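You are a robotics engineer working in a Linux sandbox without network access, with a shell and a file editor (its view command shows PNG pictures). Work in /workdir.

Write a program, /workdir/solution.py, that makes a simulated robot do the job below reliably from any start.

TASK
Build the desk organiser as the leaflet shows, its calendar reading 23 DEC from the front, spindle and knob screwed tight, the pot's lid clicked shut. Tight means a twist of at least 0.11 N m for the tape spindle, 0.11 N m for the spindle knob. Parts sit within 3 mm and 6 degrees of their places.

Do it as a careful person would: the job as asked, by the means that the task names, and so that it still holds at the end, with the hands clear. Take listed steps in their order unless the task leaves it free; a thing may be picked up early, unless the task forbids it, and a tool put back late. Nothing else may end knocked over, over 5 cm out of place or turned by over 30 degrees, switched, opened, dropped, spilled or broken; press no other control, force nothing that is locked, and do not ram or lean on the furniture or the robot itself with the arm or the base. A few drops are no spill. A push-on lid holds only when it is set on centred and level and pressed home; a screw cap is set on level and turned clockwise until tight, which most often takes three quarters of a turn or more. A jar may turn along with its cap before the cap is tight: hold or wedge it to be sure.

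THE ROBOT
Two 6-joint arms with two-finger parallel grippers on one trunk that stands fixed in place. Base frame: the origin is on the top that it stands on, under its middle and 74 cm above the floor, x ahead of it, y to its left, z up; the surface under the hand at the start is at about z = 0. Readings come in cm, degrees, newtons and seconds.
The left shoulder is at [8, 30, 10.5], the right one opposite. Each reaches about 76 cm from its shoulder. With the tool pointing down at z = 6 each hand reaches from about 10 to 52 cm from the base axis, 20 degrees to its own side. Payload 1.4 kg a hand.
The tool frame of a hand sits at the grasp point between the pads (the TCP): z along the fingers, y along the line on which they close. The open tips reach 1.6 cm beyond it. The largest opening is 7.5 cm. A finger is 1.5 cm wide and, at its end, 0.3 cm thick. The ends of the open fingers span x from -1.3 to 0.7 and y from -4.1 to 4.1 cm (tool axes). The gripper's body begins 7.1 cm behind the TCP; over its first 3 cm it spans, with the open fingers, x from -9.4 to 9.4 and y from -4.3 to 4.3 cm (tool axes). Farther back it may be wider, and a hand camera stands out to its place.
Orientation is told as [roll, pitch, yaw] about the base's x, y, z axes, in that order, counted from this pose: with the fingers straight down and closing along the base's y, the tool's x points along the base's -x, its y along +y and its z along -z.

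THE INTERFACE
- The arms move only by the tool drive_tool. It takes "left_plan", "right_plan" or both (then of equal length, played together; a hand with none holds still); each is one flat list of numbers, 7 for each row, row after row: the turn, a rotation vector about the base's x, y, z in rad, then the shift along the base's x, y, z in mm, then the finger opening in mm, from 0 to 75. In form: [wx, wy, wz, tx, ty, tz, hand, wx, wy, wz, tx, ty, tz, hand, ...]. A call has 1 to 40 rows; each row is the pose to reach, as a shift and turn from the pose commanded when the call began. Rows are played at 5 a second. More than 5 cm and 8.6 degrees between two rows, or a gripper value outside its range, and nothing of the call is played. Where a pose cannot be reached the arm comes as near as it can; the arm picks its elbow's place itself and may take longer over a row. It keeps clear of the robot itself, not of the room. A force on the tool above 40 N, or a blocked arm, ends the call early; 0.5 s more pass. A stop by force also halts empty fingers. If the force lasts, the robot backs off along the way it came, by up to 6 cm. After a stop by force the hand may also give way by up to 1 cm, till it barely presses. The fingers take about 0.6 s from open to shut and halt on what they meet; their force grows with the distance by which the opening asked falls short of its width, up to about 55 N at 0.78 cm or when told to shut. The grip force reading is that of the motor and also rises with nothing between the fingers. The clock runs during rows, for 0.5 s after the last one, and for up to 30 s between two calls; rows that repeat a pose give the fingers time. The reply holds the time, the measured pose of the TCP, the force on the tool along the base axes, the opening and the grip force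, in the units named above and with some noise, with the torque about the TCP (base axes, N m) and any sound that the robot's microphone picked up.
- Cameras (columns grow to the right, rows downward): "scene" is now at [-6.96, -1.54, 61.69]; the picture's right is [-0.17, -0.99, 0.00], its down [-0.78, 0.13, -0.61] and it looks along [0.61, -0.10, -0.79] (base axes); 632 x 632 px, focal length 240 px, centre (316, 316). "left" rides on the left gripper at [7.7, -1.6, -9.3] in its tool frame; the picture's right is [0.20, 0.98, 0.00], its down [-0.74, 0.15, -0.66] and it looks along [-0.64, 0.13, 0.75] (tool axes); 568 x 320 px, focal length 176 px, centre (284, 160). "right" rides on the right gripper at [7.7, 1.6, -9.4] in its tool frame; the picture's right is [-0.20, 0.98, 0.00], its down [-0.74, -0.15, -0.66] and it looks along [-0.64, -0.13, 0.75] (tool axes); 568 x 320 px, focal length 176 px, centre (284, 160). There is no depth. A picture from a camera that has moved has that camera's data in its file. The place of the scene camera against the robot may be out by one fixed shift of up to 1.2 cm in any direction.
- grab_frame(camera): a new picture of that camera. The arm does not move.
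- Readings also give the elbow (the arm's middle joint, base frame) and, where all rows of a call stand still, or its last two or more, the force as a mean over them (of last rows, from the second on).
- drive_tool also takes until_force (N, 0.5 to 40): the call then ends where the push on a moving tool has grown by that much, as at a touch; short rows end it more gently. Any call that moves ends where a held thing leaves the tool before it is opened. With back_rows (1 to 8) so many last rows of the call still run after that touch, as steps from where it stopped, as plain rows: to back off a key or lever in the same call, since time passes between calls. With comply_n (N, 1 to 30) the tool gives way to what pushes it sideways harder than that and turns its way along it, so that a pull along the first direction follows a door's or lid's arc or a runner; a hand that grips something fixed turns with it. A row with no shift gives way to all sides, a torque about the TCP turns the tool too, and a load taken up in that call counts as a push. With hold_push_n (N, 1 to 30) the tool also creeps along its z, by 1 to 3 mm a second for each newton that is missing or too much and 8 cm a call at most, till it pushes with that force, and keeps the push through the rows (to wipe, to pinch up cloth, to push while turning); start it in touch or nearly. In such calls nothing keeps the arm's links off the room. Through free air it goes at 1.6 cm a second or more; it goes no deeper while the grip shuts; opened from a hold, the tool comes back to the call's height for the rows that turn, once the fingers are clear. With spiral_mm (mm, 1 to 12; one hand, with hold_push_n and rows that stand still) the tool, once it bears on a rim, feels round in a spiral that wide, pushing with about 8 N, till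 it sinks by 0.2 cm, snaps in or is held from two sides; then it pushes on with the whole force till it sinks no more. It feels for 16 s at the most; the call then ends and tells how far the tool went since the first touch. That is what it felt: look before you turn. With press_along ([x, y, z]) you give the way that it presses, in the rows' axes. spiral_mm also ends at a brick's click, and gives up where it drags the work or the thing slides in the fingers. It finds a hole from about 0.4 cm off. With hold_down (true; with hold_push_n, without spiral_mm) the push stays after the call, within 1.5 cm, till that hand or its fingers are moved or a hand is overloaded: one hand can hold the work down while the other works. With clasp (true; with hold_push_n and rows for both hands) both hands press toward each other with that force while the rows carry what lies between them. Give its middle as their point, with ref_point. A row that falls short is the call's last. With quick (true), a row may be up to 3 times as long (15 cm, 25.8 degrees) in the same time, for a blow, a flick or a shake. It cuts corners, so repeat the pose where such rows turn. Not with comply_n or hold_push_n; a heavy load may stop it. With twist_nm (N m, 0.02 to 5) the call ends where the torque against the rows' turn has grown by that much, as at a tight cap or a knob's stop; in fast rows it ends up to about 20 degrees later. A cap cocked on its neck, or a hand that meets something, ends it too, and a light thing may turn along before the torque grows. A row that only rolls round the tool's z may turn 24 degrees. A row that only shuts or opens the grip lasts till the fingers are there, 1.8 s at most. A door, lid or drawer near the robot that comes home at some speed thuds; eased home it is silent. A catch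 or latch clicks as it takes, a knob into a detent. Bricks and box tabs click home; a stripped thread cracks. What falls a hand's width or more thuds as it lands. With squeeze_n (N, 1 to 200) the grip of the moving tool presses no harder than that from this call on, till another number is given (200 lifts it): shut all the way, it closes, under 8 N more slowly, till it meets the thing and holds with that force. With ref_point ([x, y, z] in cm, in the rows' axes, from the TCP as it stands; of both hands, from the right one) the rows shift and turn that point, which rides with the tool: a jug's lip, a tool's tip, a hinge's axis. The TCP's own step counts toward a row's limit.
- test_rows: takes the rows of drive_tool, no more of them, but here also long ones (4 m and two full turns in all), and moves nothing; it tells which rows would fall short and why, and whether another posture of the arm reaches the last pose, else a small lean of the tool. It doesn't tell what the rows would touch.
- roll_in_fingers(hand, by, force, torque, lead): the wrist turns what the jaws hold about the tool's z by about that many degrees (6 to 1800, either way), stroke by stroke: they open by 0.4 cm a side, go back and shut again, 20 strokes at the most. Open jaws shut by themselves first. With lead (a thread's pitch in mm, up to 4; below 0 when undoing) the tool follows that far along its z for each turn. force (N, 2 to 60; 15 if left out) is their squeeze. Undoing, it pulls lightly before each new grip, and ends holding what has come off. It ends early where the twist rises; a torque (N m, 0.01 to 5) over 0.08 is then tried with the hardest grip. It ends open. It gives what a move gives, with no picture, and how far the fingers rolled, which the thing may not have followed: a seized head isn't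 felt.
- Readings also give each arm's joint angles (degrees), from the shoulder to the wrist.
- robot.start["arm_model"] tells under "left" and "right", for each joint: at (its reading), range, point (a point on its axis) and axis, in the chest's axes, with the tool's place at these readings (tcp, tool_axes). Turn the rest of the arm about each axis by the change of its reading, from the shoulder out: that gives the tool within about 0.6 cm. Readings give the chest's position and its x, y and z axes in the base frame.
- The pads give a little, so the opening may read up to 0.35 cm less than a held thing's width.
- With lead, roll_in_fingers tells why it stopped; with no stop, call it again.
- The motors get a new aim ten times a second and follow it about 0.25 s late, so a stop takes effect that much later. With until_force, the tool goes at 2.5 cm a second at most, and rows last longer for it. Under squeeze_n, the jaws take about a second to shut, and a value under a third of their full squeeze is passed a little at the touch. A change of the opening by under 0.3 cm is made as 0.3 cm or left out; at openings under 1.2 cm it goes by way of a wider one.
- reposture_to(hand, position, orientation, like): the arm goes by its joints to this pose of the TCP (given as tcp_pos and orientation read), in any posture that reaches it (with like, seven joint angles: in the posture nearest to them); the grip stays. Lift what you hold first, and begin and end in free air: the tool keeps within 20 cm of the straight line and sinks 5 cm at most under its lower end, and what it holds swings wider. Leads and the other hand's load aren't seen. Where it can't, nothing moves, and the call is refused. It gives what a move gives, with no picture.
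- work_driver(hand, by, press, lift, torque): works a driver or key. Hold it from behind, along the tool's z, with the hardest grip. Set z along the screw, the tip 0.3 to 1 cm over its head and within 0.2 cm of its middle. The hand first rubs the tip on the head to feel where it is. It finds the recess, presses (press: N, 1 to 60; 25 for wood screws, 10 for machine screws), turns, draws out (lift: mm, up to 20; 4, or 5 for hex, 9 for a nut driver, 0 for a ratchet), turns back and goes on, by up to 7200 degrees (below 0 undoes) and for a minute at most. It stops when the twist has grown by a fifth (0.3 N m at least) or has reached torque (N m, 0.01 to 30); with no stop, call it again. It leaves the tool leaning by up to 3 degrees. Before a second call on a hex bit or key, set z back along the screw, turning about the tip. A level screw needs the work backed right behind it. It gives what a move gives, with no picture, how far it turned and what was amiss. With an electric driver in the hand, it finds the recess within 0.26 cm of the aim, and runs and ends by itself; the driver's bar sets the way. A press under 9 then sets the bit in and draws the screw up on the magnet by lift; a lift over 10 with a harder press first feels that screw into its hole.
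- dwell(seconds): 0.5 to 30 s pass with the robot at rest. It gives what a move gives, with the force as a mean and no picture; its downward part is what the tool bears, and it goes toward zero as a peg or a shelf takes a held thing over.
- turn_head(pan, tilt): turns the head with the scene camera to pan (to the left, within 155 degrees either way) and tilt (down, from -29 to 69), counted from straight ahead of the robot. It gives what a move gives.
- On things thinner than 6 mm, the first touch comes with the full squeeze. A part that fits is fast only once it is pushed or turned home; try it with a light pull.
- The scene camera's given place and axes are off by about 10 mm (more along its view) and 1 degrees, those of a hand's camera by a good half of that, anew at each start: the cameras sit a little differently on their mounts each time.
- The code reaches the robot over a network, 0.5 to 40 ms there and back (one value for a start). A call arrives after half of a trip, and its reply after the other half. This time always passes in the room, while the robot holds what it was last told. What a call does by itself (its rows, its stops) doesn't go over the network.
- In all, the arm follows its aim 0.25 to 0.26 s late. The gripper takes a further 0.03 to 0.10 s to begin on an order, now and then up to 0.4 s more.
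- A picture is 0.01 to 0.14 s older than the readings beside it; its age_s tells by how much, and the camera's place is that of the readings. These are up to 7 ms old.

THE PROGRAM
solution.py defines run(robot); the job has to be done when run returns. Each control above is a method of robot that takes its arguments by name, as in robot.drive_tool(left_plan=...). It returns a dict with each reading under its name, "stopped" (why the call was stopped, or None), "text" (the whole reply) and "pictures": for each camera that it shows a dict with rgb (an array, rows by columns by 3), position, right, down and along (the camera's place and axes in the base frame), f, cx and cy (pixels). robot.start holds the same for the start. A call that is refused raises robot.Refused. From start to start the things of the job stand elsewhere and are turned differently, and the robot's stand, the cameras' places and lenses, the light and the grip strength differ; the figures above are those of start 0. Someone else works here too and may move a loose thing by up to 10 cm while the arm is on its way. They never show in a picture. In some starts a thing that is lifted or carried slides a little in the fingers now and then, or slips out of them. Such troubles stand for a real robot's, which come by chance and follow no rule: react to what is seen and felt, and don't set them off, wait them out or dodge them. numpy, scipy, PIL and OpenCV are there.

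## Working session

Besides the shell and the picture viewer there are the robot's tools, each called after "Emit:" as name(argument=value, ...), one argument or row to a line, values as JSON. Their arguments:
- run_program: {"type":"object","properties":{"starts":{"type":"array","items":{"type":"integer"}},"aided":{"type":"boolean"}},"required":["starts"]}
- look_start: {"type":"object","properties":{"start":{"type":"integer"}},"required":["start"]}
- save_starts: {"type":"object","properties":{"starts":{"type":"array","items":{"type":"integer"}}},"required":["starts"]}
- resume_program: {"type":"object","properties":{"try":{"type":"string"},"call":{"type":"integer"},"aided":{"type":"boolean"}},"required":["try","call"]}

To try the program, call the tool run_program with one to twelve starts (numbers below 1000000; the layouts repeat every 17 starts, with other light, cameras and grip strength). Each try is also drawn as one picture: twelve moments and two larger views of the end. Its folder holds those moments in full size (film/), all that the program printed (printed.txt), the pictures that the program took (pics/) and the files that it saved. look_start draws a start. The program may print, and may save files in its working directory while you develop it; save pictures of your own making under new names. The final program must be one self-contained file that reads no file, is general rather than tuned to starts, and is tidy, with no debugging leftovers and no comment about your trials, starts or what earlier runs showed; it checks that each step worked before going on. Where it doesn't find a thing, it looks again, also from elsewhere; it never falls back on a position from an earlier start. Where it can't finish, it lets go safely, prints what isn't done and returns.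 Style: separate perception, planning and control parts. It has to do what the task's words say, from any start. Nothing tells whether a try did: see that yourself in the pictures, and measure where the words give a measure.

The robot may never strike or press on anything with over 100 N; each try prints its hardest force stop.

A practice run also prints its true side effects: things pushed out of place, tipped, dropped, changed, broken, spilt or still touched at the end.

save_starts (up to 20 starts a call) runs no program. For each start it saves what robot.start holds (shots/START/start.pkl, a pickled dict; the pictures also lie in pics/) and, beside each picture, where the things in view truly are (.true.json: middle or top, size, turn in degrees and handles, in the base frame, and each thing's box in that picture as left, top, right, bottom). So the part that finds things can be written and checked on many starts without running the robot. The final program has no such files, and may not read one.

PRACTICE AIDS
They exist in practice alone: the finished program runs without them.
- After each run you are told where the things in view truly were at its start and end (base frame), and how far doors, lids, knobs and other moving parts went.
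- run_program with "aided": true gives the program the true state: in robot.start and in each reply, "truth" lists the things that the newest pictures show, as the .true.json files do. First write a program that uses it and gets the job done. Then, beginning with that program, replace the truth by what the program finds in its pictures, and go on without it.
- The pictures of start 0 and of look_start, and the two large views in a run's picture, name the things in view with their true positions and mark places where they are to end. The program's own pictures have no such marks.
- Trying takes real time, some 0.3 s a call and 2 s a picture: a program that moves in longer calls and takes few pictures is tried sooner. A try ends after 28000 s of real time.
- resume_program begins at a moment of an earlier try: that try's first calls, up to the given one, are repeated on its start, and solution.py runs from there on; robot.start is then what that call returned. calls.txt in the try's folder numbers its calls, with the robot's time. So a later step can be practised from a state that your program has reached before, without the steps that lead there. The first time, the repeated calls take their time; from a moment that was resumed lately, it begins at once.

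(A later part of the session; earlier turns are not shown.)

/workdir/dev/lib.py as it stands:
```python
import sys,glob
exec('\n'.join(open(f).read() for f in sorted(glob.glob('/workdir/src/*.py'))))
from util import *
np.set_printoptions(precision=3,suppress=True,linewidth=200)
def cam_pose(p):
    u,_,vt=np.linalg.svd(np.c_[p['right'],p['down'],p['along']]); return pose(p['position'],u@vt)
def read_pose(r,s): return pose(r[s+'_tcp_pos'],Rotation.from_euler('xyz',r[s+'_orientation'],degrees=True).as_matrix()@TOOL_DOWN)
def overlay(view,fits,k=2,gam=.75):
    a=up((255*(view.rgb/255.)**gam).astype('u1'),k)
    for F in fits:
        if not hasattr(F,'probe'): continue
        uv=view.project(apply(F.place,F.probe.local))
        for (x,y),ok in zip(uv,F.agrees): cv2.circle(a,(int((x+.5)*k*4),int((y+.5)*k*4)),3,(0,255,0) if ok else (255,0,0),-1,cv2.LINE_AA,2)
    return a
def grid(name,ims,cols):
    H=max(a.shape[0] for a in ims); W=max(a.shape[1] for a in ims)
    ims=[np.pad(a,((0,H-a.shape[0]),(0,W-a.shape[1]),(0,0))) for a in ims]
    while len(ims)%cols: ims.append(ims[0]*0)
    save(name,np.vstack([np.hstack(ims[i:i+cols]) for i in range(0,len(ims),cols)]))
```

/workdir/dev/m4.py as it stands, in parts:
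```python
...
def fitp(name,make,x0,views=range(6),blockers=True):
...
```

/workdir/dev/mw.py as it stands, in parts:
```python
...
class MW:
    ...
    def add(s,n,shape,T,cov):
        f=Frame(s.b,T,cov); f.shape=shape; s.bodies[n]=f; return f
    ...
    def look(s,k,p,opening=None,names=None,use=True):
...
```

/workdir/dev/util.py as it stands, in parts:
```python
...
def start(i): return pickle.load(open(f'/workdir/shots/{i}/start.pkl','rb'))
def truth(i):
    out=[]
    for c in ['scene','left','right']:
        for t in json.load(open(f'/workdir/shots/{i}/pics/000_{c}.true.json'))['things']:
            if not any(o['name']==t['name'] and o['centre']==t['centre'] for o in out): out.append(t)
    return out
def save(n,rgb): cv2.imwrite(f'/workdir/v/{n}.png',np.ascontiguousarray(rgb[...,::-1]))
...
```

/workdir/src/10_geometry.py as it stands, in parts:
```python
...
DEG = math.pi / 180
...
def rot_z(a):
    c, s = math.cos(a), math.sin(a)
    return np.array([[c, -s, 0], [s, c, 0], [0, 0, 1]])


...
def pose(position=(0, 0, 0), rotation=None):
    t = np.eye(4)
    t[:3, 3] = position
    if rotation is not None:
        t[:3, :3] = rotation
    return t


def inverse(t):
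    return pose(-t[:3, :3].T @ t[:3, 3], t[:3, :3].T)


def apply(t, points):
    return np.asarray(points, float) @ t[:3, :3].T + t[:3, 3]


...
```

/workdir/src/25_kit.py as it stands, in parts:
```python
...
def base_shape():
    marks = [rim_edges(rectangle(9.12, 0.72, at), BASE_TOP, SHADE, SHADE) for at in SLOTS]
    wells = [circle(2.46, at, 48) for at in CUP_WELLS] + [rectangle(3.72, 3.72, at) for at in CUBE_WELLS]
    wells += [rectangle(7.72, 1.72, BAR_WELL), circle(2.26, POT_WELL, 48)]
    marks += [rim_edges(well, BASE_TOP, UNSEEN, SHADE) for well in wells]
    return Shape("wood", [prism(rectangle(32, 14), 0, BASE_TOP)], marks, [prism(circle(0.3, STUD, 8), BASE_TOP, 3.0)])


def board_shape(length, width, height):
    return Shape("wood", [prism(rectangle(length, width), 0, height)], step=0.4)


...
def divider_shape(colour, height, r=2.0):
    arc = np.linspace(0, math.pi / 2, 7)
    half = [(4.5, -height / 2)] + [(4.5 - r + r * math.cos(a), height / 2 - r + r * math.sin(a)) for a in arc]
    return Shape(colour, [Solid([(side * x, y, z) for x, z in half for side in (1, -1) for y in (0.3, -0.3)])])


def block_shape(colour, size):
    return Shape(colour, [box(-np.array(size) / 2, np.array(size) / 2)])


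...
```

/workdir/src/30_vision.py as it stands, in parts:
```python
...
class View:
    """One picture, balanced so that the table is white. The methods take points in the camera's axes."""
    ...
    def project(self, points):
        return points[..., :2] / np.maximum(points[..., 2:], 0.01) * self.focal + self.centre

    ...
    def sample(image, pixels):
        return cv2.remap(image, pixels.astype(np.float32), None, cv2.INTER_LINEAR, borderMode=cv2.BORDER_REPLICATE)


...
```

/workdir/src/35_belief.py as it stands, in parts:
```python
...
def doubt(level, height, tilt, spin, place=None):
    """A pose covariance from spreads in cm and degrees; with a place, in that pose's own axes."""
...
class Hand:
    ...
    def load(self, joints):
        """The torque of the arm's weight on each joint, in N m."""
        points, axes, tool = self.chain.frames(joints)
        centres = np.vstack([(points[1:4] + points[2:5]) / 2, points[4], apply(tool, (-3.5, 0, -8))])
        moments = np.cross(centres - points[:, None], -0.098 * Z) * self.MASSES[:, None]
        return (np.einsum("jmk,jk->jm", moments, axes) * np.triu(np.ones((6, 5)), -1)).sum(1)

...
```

Emit:
run_program(
  starts=[1,3,4,5,7,9,13,16],
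)

```text
start 1: the program ran to its end; ended at 35 s after 24 calls; force stops 0; side effects: none; picture: runs/005_start1/film.png
truly, at the start (base frame, cm): organiser base middle [27.5, -17.0, 1.5], turned -90.0 degrees; letter divider middle [34.3, 32.0, 2.9], turned -90.0 degrees; letter divider middle [23.1, 32.0, 3.7], turned -90.0 degrees; letter divider middle [39.9, 32.0, 4.4], turned -90.0 degrees; letter divider middle [28.7, 32.0, 5.2], turned -90.0 degrees; pencil cup middle [49.7, -57.4, 2.4], turned 86.0 degrees; pencil cup middle [21.2, -59.7, 4.6], turned 95.0 degrees; pencil cup middle [39.3, -34.9, 3.6], turned -65.0 degrees; date cube middle [43.1, 8.7, 1.8], turned 159.0 degrees; date cube middle [31.0, 19.0, 3.4], turned 0.0 degrees; month bar middle [23.5, 19.0, 3.1], turned -90.0 degrees; clip pot middle [31.5, -39.2, 2.4], turned 90.0 degrees; tape roll middle [43.4, -64.8, 0.8], turned 67.0 degrees; tape roll middle [23.7, -40.5, 1.6], turned 90.0 degrees; tape roll middle [40.1, -48.4, 1.6], turned 90.0 degrees; clip pot lid middle [31.5, -45.4, 2.1], turned 90.0 degrees
truly, at the end (base frame, cm): organiser base middle [27.5, -17.0, 1.5], turned -90.0 degrees; letter divider middle [34.3, 32.0, 2.9], turned -90.0 degrees; letter divider middle [23.1, 32.0, 3.7], turned -90.0 degrees; letter divider middle [39.9, 32.0, 4.4], turned -90.0 degrees; letter divider middle [28.7, 32.0, 5.2], turned -90.0 degrees; pencil cup middle [49.7, -57.4, 2.4], turned 86.0 degrees; pencil cup middle [21.2, -59.7, 4.6], turned 95.0 degrees; pencil cup middle [39.3, -34.9, 3.6], turned -65.0 degrees; date cube middle [43.1, 8.7, 1.8], turned 159.0 degrees; date cube middle [31.0, 19.0, 3.4], turned 0.0 degrees; month bar middle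 [23.5, 19.0, 3.1], turned -90.0 degrees; clip pot middle [31.5, -39.2, 2.4], turned 90.0 degrees; tape roll middle [43.4, -64.8, 0.8], turned 67.0 degrees; tape roll middle [23.7, -40.5, 1.6], turned 90.0 degrees; tape roll middle [40.1, -48.4, 1.6], turned 90.0 degrees; clip pot lid middle [31.5, -45.4, 2.1], turned 90.0 degrees

start 3: the program ran to its end; ended at 34 s after 24 calls; force stops 0; side effects: none; picture: runs/005_start3/film.png
truly, at the start (base frame, cm): organiser base middle [30.3, -16.2, 1.5], turned -93.0 degrees; letter divider middle [34.3, 32.0, 2.9], turned -90.0 degrees; letter divider middle [23.1, 32.0, 3.7], turned -90.0 degrees; letter divider middle [39.9, 32.0, 4.4], turned -90.0 degrees; letter divider middle [28.7, 32.0, 5.2], turned -90.0 degrees; pencil cup middle [48.3, -54.4, 2.4], turned -91.0 degrees; pencil cup middle [27.2, -66.8, 3.8], turned -57.0 degrees; pencil cup middle [38.5, -40.8, 3.8], turned 87.0 degrees; date cube middle [46.6, 20.1, 1.8], turned 124.0 degrees; date cube middle [31.0, 19.0, 3.4], turned 0.0 degrees; month bar middle [23.5, 19.0, 3.1], turned -90.0 degrees; clip pot middle [30.8, -39.1, 2.4], turned 87.0 degrees; tape roll middle [22.0, -55.9, 1.6], turned 87.0 degrees; tape roll middle [21.0, -39.5, 1.6], turned -94.0 degrees; tape roll middle [42.2, -58.3, 1.3], turned -104.0 degrees; clip pot lid middle [30.4, -45.3, 2.1], turned 87.0 degrees
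truly, at the end (base frame, cm): organiser base middle [30.3, -16.2, 1.5], turned -93.0 degrees; letter divider middle [34.3, 32.0, 2.9], turned -90.0 degrees; letter divider middle [23.1, 32.0, 3.7], turned -90.0 degrees; letter divider middle [39.9, 32.0, 4.4], turned -90.0 degrees; letter divider middle [28.7, 32.0, 5.2], turned -90.0 degrees; pencil cup middle [48.3, -54.4, 2.4], turned -91.0 degrees; pencil cup middle [27.2, -66.8, 3.8], turned -57.0 degrees; pencil cup middle [38.5, -40.8, 3.8], turned 87.0 degrees; date cube middle [46.6, 20.1, 1.8], turned 124.0 degrees; date cube middle [31.0, 19.0, 3.4], turned 0.0 degrees; month bar middle [23.5, 19.0, 3.1], turned -90.0 degrees; clip pot middle [30.8, -39.1, 2.4], turned 87.0 degrees; tape roll middle [22.0, -55.9, 1.6], turned 87.0 degrees; tape roll middle [21.0, -39.5, 1.6], turned -94.0 degrees; tape roll middle [42.2, -58.3, 1.3], turned -104.0 degrees; clip pot lid middle [30.4, -45.3, 2.1], turned 87.0 degrees

start 4: the program ran to its end; ended at 35 s after 24 calls; force stops 0; side effects: none; picture: runs/005_start4/film.png
truly, at the start (base frame, cm): organiser base middle [29.3, -18.0, 1.5], turned -88.0 degrees; letter divider middle [32.0, 33.2, 2.9], turned -85.0 degrees; letter divider middle [20.8, 32.3, 3.7], turned -85.0 degrees; letter divider middle [37.6, 33.7, 4.4], turned -85.0 degrees; letter divider middle [26.4, 32.8, 5.2], turned -85.0 degrees; pencil cup middle [22.2, -55.3, 5.3], turned -133.0 degrees; pencil cup middle [41.8, -48.2, 4.6], turned 97.0 degrees; pencil cup middle [40.5, -39.1, 3.8], turned 79.0 degrees; date cube middle [45.4, 14.3, 1.8], turned 82.0 degrees; date cube middle [29.7, 20.0, 3.4], turned 5.0 degrees; month bar middle [22.2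, 19.4, 3.1], turned -85.0 degrees; clip pot middle [31.5, -39.2, 2.4], turned 90.0 degrees; tape roll middle [36.6, -65.7, 0.8], turned -26.0 degrees; tape roll middle [20.7, -45.0, 1.6], turned 103.0 degrees; tape roll middle [25.2, -65.2, 0.8], turned -152.0 degrees; clip pot lid middle [31.5, -45.4, 2.1], turned 90.0 degrees
truly, at the end (base frame, cm): organiser base middle [29.3, -18.0, 1.5], turned -88.0 degrees; letter divider middle [32.0, 33.2, 2.9], turned -85.0 degrees; letter divider middle [20.8, 32.3, 3.7], turned -85.0 degrees; letter divider middle [37.6, 33.7, 4.4], turned -85.0 degrees; letter divider middle [26.4, 32.8, 5.2], turned -85.0 degrees; pencil cup middle [22.2, -55.3, 5.3], turned -133.0 degrees; pencil cup middle [41.8, -48.2, 4.6], turned 97.0 degrees; pencil cup middle [40.5, -39.1, 3.8], turned 79.0 degrees; date cube middle [45.4, 14.3, 1.8], turned 82.0 degrees; date cube middle [29.7, 20.0, 3.4], turned 5.0 degrees; month bar middle [22.2, 19.4, 3.1], turned -85.0 degrees; clip pot middle [31.5, -39.2, 2.4], turned 90.0 degrees; tape roll middle [36.6, -65.7, 0.8], turned -26.0 degrees; tape roll middle [20.7, -45.0, 1.6], turned 103.0 degrees; tape roll middle [25.2, -65.2, 0.8], turned -152.0 degrees; clip pot lid middle [31.5, -45.4, 2.1], turned 90.0 degrees

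start 5: the program ran to its end; ended at 35 s after 24 calls; force stops 0; side effects: none; picture: runs/005_start5/film.png
truly, at the start (base frame, cm): organiser base middle [31.0, -16.0, 1.5], turned -83.0 degrees; letter divider middle [32.7, 32.7, 2.9], turned -88.0 degrees; letter divider middle [21.5, 32.4, 3.7], turned -88.0 degrees; letter divider middle [38.3, 32.9, 4.4], turned -88.0 degrees; letter divider middle [27.1, 32.6, 5.2], turned -88.0 degrees; pencil cup middle [21.2, -55.0, 5.3], turned -9.0 degrees; pencil cup middle [39.4, -52.0, 4.6], turned 158.0 degrees; pencil cup middle [37.6, -38.8, 3.8], turned 108.0 degrees; date cube middle [36.6, 25.1, 3.4], turned 96.0 degrees; date cube middle [29.8, 19.6, 3.4], turned 2.0 degrees; month bar middle [22.3, 19.4, 3.1], turned -88.0 degrees; clip pot middle [28.3, -38.9, 2.4], turned 90.0 degrees; tape roll middle [20.4, -65.8, 0.8], turned -42.0 degrees; tape roll middle [20.1, -48.3, 1.6], turned 178.0 degrees; tape roll middle [38.9, -65.1, 0.8], turned 131.0 degrees; clip pot lid middle [28.3, -45.1, 2.1], turned 90.0 degrees
truly, at the end (base frame, cm): organiser base middle [31.0, -16.0, 1.5], turned -83.0 degrees; letter divider middle [32.7, 32.7, 2.9], turned -88.0 degrees; letter divider middle [21.5, 32.4, 3.7], turned -88.0 degrees; letter divider middle [38.3, 32.9, 4.4], turned -88.0 degrees; letter divider middle [27.1, 32.6, 5.2], turned -88.0 degrees; pencil cup middle [21.2, -55.0, 5.3], turned -9.0 degrees; pencil cup middle [39.4, -52.0, 4.6], turned 158.0 degrees; pencil cup middle [37.6, -38.8, 3.8], turned 108.0 degrees; date cube middle [36.6, 25.1, 3.4], turned 96.0 degrees; date cube middle [29.8, 19.6, 3.4], turned 2.0 degrees; month bar middle [22.3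, 19.4, 3.1], turned -88.0 degrees; clip pot middle [28.3, -38.9, 2.4], turned 90.0 degrees; tape roll middle [20.4, -65.8, 0.8], turned -42.0 degrees; tape roll middle [20.1, -48.3, 1.6], turned 178.0 degrees; tape roll middle [38.9, -65.1, 0.8], turned 131.0 degrees; clip pot lid middle [28.3, -45.1, 2.1], turned 90.0 degrees

start 7: the program ran to its end; ended at 35 s after 24 calls; force stops 0; side effects: none; picture: runs/005_start7/film.png
truly, at the start (base frame, cm): organiser base middle [26.2, -15.9, 1.5], turned -96.0 degrees; letter divider middle [29.3, 32.0, 2.9], turned -90.0 degrees; letter divider middle [18.1, 32.0, 3.7], turned -90.0 degrees; letter divider middle [34.9, 32.0, 4.4], turned -90.0 degrees; letter divider middle [23.7, 32.0, 5.2], turned -90.0 degrees; pencil cup middle [32.4, -48.0, 5.3], turned 90.0 degrees; pencil cup middle [32.5, -40.0, 3.8], turned 90.0 degrees; date cube middle [42.6, 25.0, 1.8], turned 57.0 degrees; date cube middle [26.0, 19.0, 3.4], turned 0.0 degrees; month bar middle [18.5, 19.0, 3.1], turned -90.0 degrees; clip pot middle [24.7, -38.7, 2.4], turned 90.0 degrees; tape roll middle [19.1, -65.7, 0.8], turned -166.0 degrees; tape roll middle [29.1, -65.8, 0.8], turned 123.0 degrees; tape roll middle [16.0, -46.6, 1.6], turned -177.0 degrees; clip pot lid middle [24.6, -44.9, 2.1], turned 90.0 degrees; tape spindle middle [24.6, -51.1, 3.8], turned 90.0 degrees
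truly, at the end (base frame, cm): organiser base middle [26.2, -15.9, 1.5], turned -96.0 degrees; letter divider middle [29.3, 32.0, 2.9], turned -90.0 degrees; letter divider middle [18.1, 32.0, 3.7], turned -90.0 degrees; letter divider middle [34.9, 32.0, 4.4], turned -90.0 degrees; letter divider middle [23.7, 32.0, 5.2], turned -90.0 degrees; pencil cup middle [32.4, -48.0, 5.3], turned 90.0 degrees; pencil cup middle [17.0, -38.3, 4.6], turned -50.0 degrees; pencil cup middle [32.5, -40.0, 3.8], turned 90.0 degrees; date cube middle [42.6, 25.0, 1.8], turned 57.0 degrees; date cube middle [26.0, 19.0, 3.4], turned 0.0 degrees; month bar middle [18.5, 19.0, 3.1], turned -90.0 degrees; clip pot middle [24.7, -38.7, 2.4], turned 90.0 degrees; tape roll middle [19.1, -65.7, 0.8], turned -166.0 degrees; tape roll middle [29.1, -65.8, 0.8], turned 123.0 degrees; tape roll middle [16.0, -46.6, 1.6], turned -177.0 degrees; clip pot lid middle [24.6, -44.9, 2.1], turned 90.0 degrees

start 9: the program ran to its end; ended at 34 s after 24 calls; force stops 0; side effects: none; picture: runs/005_start9/film.png
truly, at the start (base frame, cm): organiser base middle [29.3, -16.4, 1.5], turned -94.0 degrees; letter divider middle [34.3, 32.0, 2.9], turned -90.0 degrees; letter divider middle [23.1, 32.0, 3.7], turned -90.0 degrees; letter divider middle [39.9, 32.0, 4.4], turned -90.0 degrees; letter divider middle [28.7, 32.0, 5.2], turned -90.0 degrees; pencil cup middle [38.1, -65.5, 4.5], turned 124.0 degrees; pencil cup middle [29.9, -66.0, 3.8], turned 9.0 degrees; pencil cup middle [23.3, -38.4, 3.8], turned 42.0 degrees; date cube middle [42.3, 16.1, 3.4], turned -9.0 degrees; date cube middle [31.0, 19.0, 3.4], turned 0.0 degrees; month bar middle [23.5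, 19.0, 3.1], turned -90.0 degrees; clip pot middle [31.5, -39.2, 2.4], turned 90.0 degrees; tape roll middle [40.1, -52.6, 1.6], turned 170.0 degrees; tape roll middle [21.3, -64.8, 0.8], turned 155.0 degrees; tape roll middle [20.2, -49.7, 1.6], turned -116.0 degrees; clip pot lid middle [31.5, -45.4, 2.1], turned 90.0 degrees
truly, at the end (base frame, cm): organiser base middle [29.3, -16.4, 1.5], turned -94.0 degrees; letter divider middle [34.3, 32.0, 2.9], turned -90.0 degrees; letter divider middle [23.1, 32.0, 3.7], turned -90.0 degrees; letter divider middle [39.9, 32.0, 4.4], turned -90.0 degrees; letter divider middle [28.7, 32.0, 5.2], turned -90.0 degrees; pencil cup middle [38.1, -65.5, 4.5], turned 124.0 degrees; pencil cup middle [29.9, -66.0, 3.8], turned 9.0 degrees; pencil cup middle [23.3, -38.4, 3.8], turned 42.0 degrees; date cube middle [42.3, 16.1, 3.4], turned -9.0 degrees; date cube middle [31.0, 19.0, 3.4], turned 0.0 degrees; month bar middle [23.5, 19.0, 3.1], turned -90.0 degrees; clip pot middle [31.5, -39.2, 2.4], turned 90.0 degrees; tape roll middle [40.1, -52.6, 1.6], turned 170.0 degrees; tape roll middle [21.3, -64.8, 0.8], turned 155.0 degrees; tape roll middle [20.2, -49.7, 1.6], turned -116.0 degrees; clip pot lid middle [31.5, -45.4, 2.1], turned 90.0 degrees

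start 13: the program ran to its end; ended at 35 s after 24 calls; force stops 0; side effects: none; picture: runs/005_start13/film.png
truly, at the start (base frame, cm): organiser base middle [29.1, -17.6, 1.5], turned -89.0 degrees; letter divider middle [32.7, 32.2, 2.9], turned -89.0 degrees; letter divider middle [21.5, 32.1, 3.7], turned -89.0 degrees; letter divider middle [38.3, 32.2, 4.4], turned -89.0 degrees; letter divider middle [27.1, 32.1, 5.2], turned -89.0 degrees; pencil cup middle [39.3, -48.5, 5.3], turned 90.0 degrees; pencil cup middle [44.0, -64.7, 3.8], turned 62.0 degrees; pencil cup middle [35.1, -65.7, 3.0], turned 148.0 degrees; date cube middle [46.7, 33.7, 1.8], turned 35.0 degrees; date cube middle [29.5, 19.2, 3.4], turned 1.0 degrees; month bar middle [22.0, 19.1, 3.1], turned -89.0 degrees; clip pot middle [31.5, -39.2, 2.4], turned 90.0 degrees; tape roll middle [26.4, -66.5, 0.8], turned 11.0 degrees; tape roll middle [23.7, -40.5, 1.6], turned 90.0 degrees; tape roll middle [37.8, -41.8, 1.6], turned 74.0 degrees; clip pot lid middle [31.5, -45.4, 2.1], turned 90.0 degrees
truly, at the end (base frame, cm): organiser base middle [29.1, -17.6, 1.5], turned -89.0 degrees; letter divider middle [32.7, 32.2, 2.9], turned -89.0 degrees; letter divider middle [21.5, 32.1, 3.7], turned -89.0 degrees; letter divider middle [38.3, 32.2, 4.4], turned -89.0 degrees; letter divider middle [27.1, 32.1, 5.2], turned -89.0 degrees; pencil cup middle [39.3, -48.5, 5.3], turned 90.0 degrees; pencil cup middle [44.0, -64.7, 3.8], turned 62.0 degrees; pencil cup middle [35.1, -65.7, 3.0], turned 148.0 degrees; date cube middle [46.7, 33.7, 1.8], turned 35.0 degrees; date cube middle [29.5, 19.2, 3.4], turned 1.0 degrees; month bar middle [22.0, 19.1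, 3.1], turned -89.0 degrees; clip pot middle [31.5, -39.2, 2.4], turned 90.0 degrees; tape roll middle [26.4, -66.5, 0.8], turned 11.0 degrees; tape roll middle [23.7, -40.5, 1.6], turned 90.0 degrees; tape roll middle [37.8, -41.8, 1.6], turned 74.0 degrees; clip pot lid middle [31.5, -45.4, 2.1], turned 90.0 degrees

start 16: the program ran to its end; ended at 34 s after 24 calls; force stops 0; side effects: none; picture: runs/005_start16/film.png
truly, at the start (base frame, cm): organiser base middle [30.8, -15.4, 1.5], turned -94.0 degrees; letter divider middle [34.3, 32.0, 2.9], turned -90.0 degrees; letter divider middle [23.1, 32.0, 3.7], turned -90.0 degrees; letter divider middle [39.9, 32.0, 4.4], turned -90.0 degrees; letter divider middle [28.7, 32.0, 5.2], turned -90.0 degrees; pencil cup middle [40.7, -57.7, 5.3], turned -130.0 degrees; pencil cup middle [29.8, -66.0, 3.8], turned 105.0 degrees; pencil cup middle [45.4, -48.1, 3.4], turned 32.0 degrees; date cube middle [37.7, 24.1, 3.4], turned 6.0 degrees; date cube middle [31.0, 19.0, 3.4], turned 0.0 degrees; month bar middle [23.5, 19.0, 3.1], turned -90.0 degrees; clip pot middle [30.8, -38.7, 2.4], turned 92.0 degrees; tape roll middle [23.7, -56.3, 1.6], turned 92.0 degrees; tape roll middle [23.0, -40.4, 1.6], turned 92.0 degrees; tape roll middle [20.3, -47.3, 1.6], turned -122.0 degrees; clip pot lid middle [31.0, -44.9, 2.1], turned 92.0 degrees
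truly, at the end (base frame, cm): organiser base middle [30.8, -15.4, 1.5], turned -94.0 degrees; letter divider middle [34.3, 32.0, 2.9], turned -90.0 degrees; letter divider middle [23.1, 32.0, 3.7], turned -90.0 degrees; letter divider middle [39.9, 32.0, 4.4], turned -90.0 degrees; letter divider middle [28.7, 32.0, 5.2], turned -90.0 degrees; pencil cup middle [40.7, -57.7, 5.3], turned -130.0 degrees; pencil cup middle [29.8, -66.0, 3.8], turned 105.0 degrees; pencil cup middle [45.4, -48.1, 3.4], turned 32.0 degrees; date cube middle [37.7, 24.1, 3.4], turned 6.0 degrees; date cube middle [31.0, 19.0, 3.4], turned 0.0 degrees; month bar middle [23.5, 19.0, 3.1], turned -90.0 degrees; clip pot middle [30.8, -38.7, 2.4], turned 92.0 degrees; tape roll middle [23.7, -56.3, 1.6], turned 92.0 degrees; tape roll middle [23.0, -40.4, 1.6], turned 92.0 degrees; tape roll middle [20.3, -47.3, 1.6], turned -122.0 degrees; clip pot lid middle [31.0, -44.9, 2.1], turned 92.0 degrees
```

```bash
cd /workdir
cd dev; cat > m8.py <<'E'
from mw import *
out=[]
for i in (1,9):
    st=start(i); w=MW(st); log=pickle.load(open(f'../runs/005_start{i}/log.pkl','rb'))
    tr=truth(i); b=tr[0]
    w.add('base',base_shape(),pose(b['centre'][:2]+[0],rot_z(b['yaw']*DEG)),doubt(.03,.005,.01,.3))
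    w.add('rack',board_shape(23,25,1.6),pose([31.5,25.5,0]),doubt(.4,.005,.01,.3))
    def part(n,sh,p,yaw,k=1): w.add(n,sh,pose(p,rot_z(yaw*DEG)),doubt(.02*k,.02,.3,.2*k))
    part('cube',block_shape('orange',[3.6]*3),[31,19,3.4],0)
    part('t',divider_shape('teal',9.5),[28.7,32,5.15],-90); part('y',divider_shape('yellow',6.5),[23.1,32,3.65],-90); part('w',divider_shape('white',5),[34.3,32,2.9],-90); part('o',divider_shape('orange',8),[39.9,32,4.4],-90)
    part('bar',block_shape('white',[7.6,1.6,1.6]),[23.5,19,3.1],-90)
    V=[]
    for rnd in range(2):
      for e in [e for e in log if e['side']=='left' and e['pic'] is not None][::-1]:
        v,f=w.look('left',e['pic'],e['r']['left_opening'],names=[n for n in w.bodies if n!='rack'])
        if rnd: print({n:(round(F.quality,2),int(F.length),round(F.surprise)) for n,F in f.items() if F.length})
        if rnd and i==1: out.append(overlay(v,f.values(),1.7))
        if rnd: V.append((e['pic'],w.c['left'].pose,w.c['left'].local))
    pickle.dump(V,open(f'm8_{i}.pkl','wb'))
    print(w.c['left'].local[:3,3], w.h['left'].errors[:12]/DEG)
grid('a',out[:4],2)
E
OMP_NUM_THREADS=1 python3 m8.py
```

```text
{'fingers': (0.96, 249, 0), 'base': (0.9, 797, 0), 'cube': (0.94, 162, 0), 'w': (1.0, 120, 0), 'o': (1.0, 140, 0), 'bar': (0.87, 94, 0)}
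{'fingers': (0.98, 250, 0), 'base': (0.99, 298, 1), 'cube': (1.0, 112, 0), 't': (0.85, 135, 0), 'y': (1.0, 103, 0), 'w': (0.99, 131, 0), 'o': (0.99, 189, 0), 'bar': (0.93, 178, 0)}
{'fingers': (0.99, 249, 0), 'cube': (0.42, 75, 0), 't': (0.87, 136, 0), 'w': (0.92, 173, 1), 'o': (0.96, 190, 1)}
{'fingers': (0.98, 250, 0), 'base': (1.0, 512, 1), 'cube': (0.94, 111, 0), 't': (0.83, 181, 0), 'y': (0.97, 191, 0), 'w': (0.99, 98, 0), 'o': (0.76, 110, 0), 'bar': (0.96, 233, 0)}
{'fingers': (0.99, 249, 0), 't': (0.99, 145, 0), 'w': (0.99, 179, 0), 'o': (0.96, 231, 1)}
[ 8.103 -1.561 -9.616] [ 0.11  -0.76   0.171 -1.501  0.292 -0.433  0.     0.035  0.031  0.495  0.971  0.2  ]
{'fingers': (0.98, 241, 0), 'base': (0.98, 907, 0), 'cube': (0.95, 152, 0), 't': (0.81, 136, 0), 'w': (1.0, 134, 0), 'o': (0.99, 169, 0), 'bar': (0.9, 149, 0)}
{'fingers': (0.97, 242, 0), 'base': (1.0, 317, 0), 'cube': (1.0, 107, 0), 't': (0.98, 88, 0), 'y': (0.99, 104, 0), 'w': (1.0, 139, 0), 'o': (0.99, 210, 0), 'bar': (0.9, 171, 0)}
{'fingers': (1.0, 241, 0), 'base': (1.0, 53, 1), 'cube': (0.85, 84, 1), 't': (0.97, 152, 1), 'w': (0.99, 165, 0), 'o': (0.91, 186, 0)}
{'fingers': (0.99, 241, 0), 'base': (1.0, 716, 2), 'cube': (0.96, 92, 0), 't': (0.88, 165, 1), 'y': (0.98, 181, 0), 'w': (0.99, 96, 0), 'o': (0.85, 118, 0), 'bar': (0.96, 208, 0)}
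{'fingers': (1.0, 241, 0), 't': (0.99, 145, 0), 'w': (0.99, 166, 0), 'o': (0.99, 222, 0)}
[  8.617  -1.936 -10.314] [ 0.329 -0.     0.046 -1.062  0.824 -1.999  0.     0.052  0.03   0.543  1.112  0.2  ]
```

View /workdir/v/a.png

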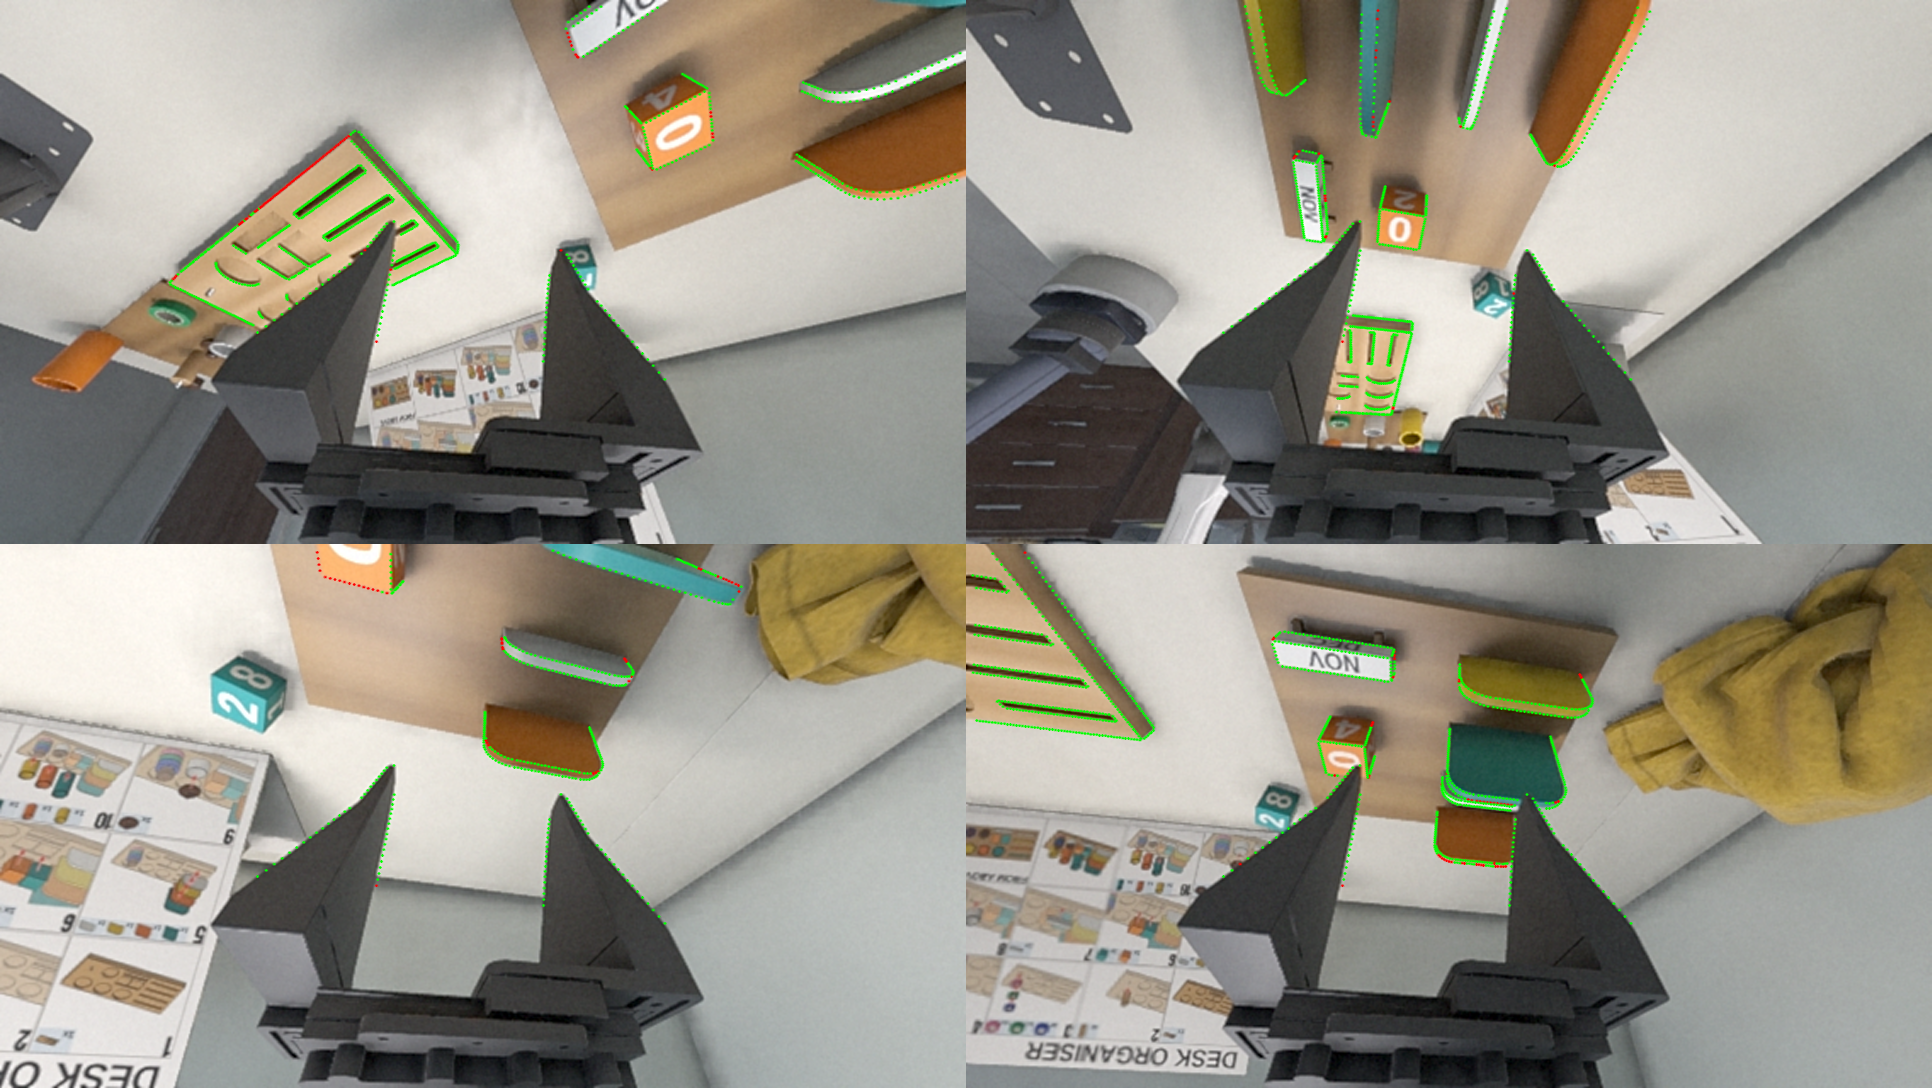

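```bash
cd /workdir/dev; cat > m9.py <<'E'
from mw import *
import m4
for i in (1,9):
    D=pickle.load(open(f'm8_{i}.pkl','rb'))
    m4.V[:]=[(View('left',p),C) for p,C,M in D]
    if i==1:
        at,tri=m4.at,m4.tri
        print('rack',at(1238,573,1.6),at(1615,635,1.6),at(614,250,1.6),at(311,703,1.6),at(1282,237,1.6))
        print('rails',tri((1298,622),(1332,171)),at(1298,624,2.3),at(1380,634,2.3),at(1336,171,2.3),at(1335,217,2.3))
    m4.fitp('rack',lambda x:(board_shape(x[3],x[4],x[5]),pose([x[0],x[1],0],rot_z(x[2]*.1))),[31.5,25.5,0,23,25,1.6],range(5))
    m4.fitp('div',lambda x:(divider_shape('orange',8,x[0]),pose([39.9,32,4.4],rot_z(-90*DEG))),[2.],range(5))
    m4.fitp('div',lambda x:(divider_shape('yellow',6.5,x[0]),pose([23.1,32,3.65],rot_z(-90*DEG))),[2.],range(5))
    m4.fitp('div',lambda x:(divider_shape('white',5,x[0]),pose([34.3,32,2.9],rot_z(-90*DEG))),[2.],range(5))
E
OMP_NUM_THREADS=1 python3 m9.py; cat > m10.py <<'E'
from mw import *
V=pickle.load(open('m6.pkl','rb'))+[(p,C) for i in(1,9) for p,C,M in pickle.load(open(f'm8_{i}.pkl','rb'))]
def face(v,C,T,half,n,u,w,size):
    a=np.linspace(-1,1,size[0])*half@abs(u) if 0 else np.linspace(-1,1,size[0])*(half@abs(u)); b=np.linspace(1,-1,size[1])*(half@abs(w))
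    P=n*half+a[None,:,None]*u+b[:,None,None]*w
    return v.sample(v.rgb,v.project(apply(inverse(C)@T,P)))
ims=[]
def best(col,half,T,v,C):
    F=Fit(v,block_shape(col,2*half),inverse(C)@T,doubt(.8,.3,2,10),C[2,:3],[]); return C@F.place
for k,col,half,T,fs in ((0,'orange',1.8,pose([30.5,19.4,3.4],rot_z(-4*DEG)),[]),(3,'orange',1.8,pose([30.5,19.4,3.4],rot_z(-4*DEG)),[(Z,-X,-Y),(-X,-Y,Z)]),(4,'orange',1.8,pose([30.5,19.4,3.4],rot_z(-4*DEG)),[(Z,-X,-Y),(-Y,X,Z)]),(5,'orange',1.8,pose([30.5,19.4,3.4],rot_z(-4*DEG)),[(Z,-X,-Y),(Y,-X,Z)])):
    v,C=View('left',V[k][0]),V[k][1]; h=np.full(3,half); T=best(col,h,T,v,C)
    for n,u,w in fs: ims.append(face(v,C,T,h,n,u if n@Z==0 else X,w if n@Z==0 else Y,(180,180)))
v,C=View('left',V[1][0]),V[1][1]; h=np.array([3.8,.8,.8]); T=best('white',h,pose([23.1,20,3.1],rot_z(-94*DEG)),v,C)
b=[face(v,C,T,h,Z,X,Y,(380,80))]
v,C=View('left',V[2][0]),V[2][1]; T=best('white',h,pose([22.8,19.6,3.1],rot_z(-98*DEG)),v,C); b.append(face(v,C,T,h,-Y,X,Z,(380,80)))
v,C=View('left',V[4][0]),V[4][1]; T=best('white',h,pose([22.5,19.4,3.1],rot_z(-105*DEG)),v,C); b.append(face(v,C,T,h,Y,-X,Z,(380,80)))
g=np.zeros((180,1080,3),'u1')
for i,ch in enumerate('046238'): cv2.putText(g,ch,(180*i+30,150),cv2.FONT_HERSHEY_SIMPLEX,5,(255,255,255),22)
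save('a',np.vstack([np.hstack(ims),np.hstack(b)[:,:1080],g]))
E
OMP_NUM_THREADS=1 python3 m10.py
```

```text
rack [19.988 13.209  1.6  ] [19.98 37.66  1.6 ] [42.599 13.002  1.6  ] [42.825 13.316  1.6  ] [19.735 12.993  1.6  ]
rails [23.554 15.975 -3.644] [22.088 16.492  2.3  ] [21.924 21.876  2.3  ] [25.314 21.617  2.3  ] [25.063 17.036  2.3  ]
rack [31.516 25.518 -0.007 23.014 24.991  1.569] +- [0.006 0.004 0.004 0.012 0.01  0.01 ]
div [2.016] +- [0.02]
div [2.053] +- [0.026]
div [2.026] +- [0.019]
rack [31.509 25.541  0.006 23.043 25.087  1.552] +- [0.007 0.004 0.004 0.013 0.012 0.01 ]
div [2.004] +- [0.018]
div [2.066] +- [0.029]
div [2.023] +- [0.02]
```

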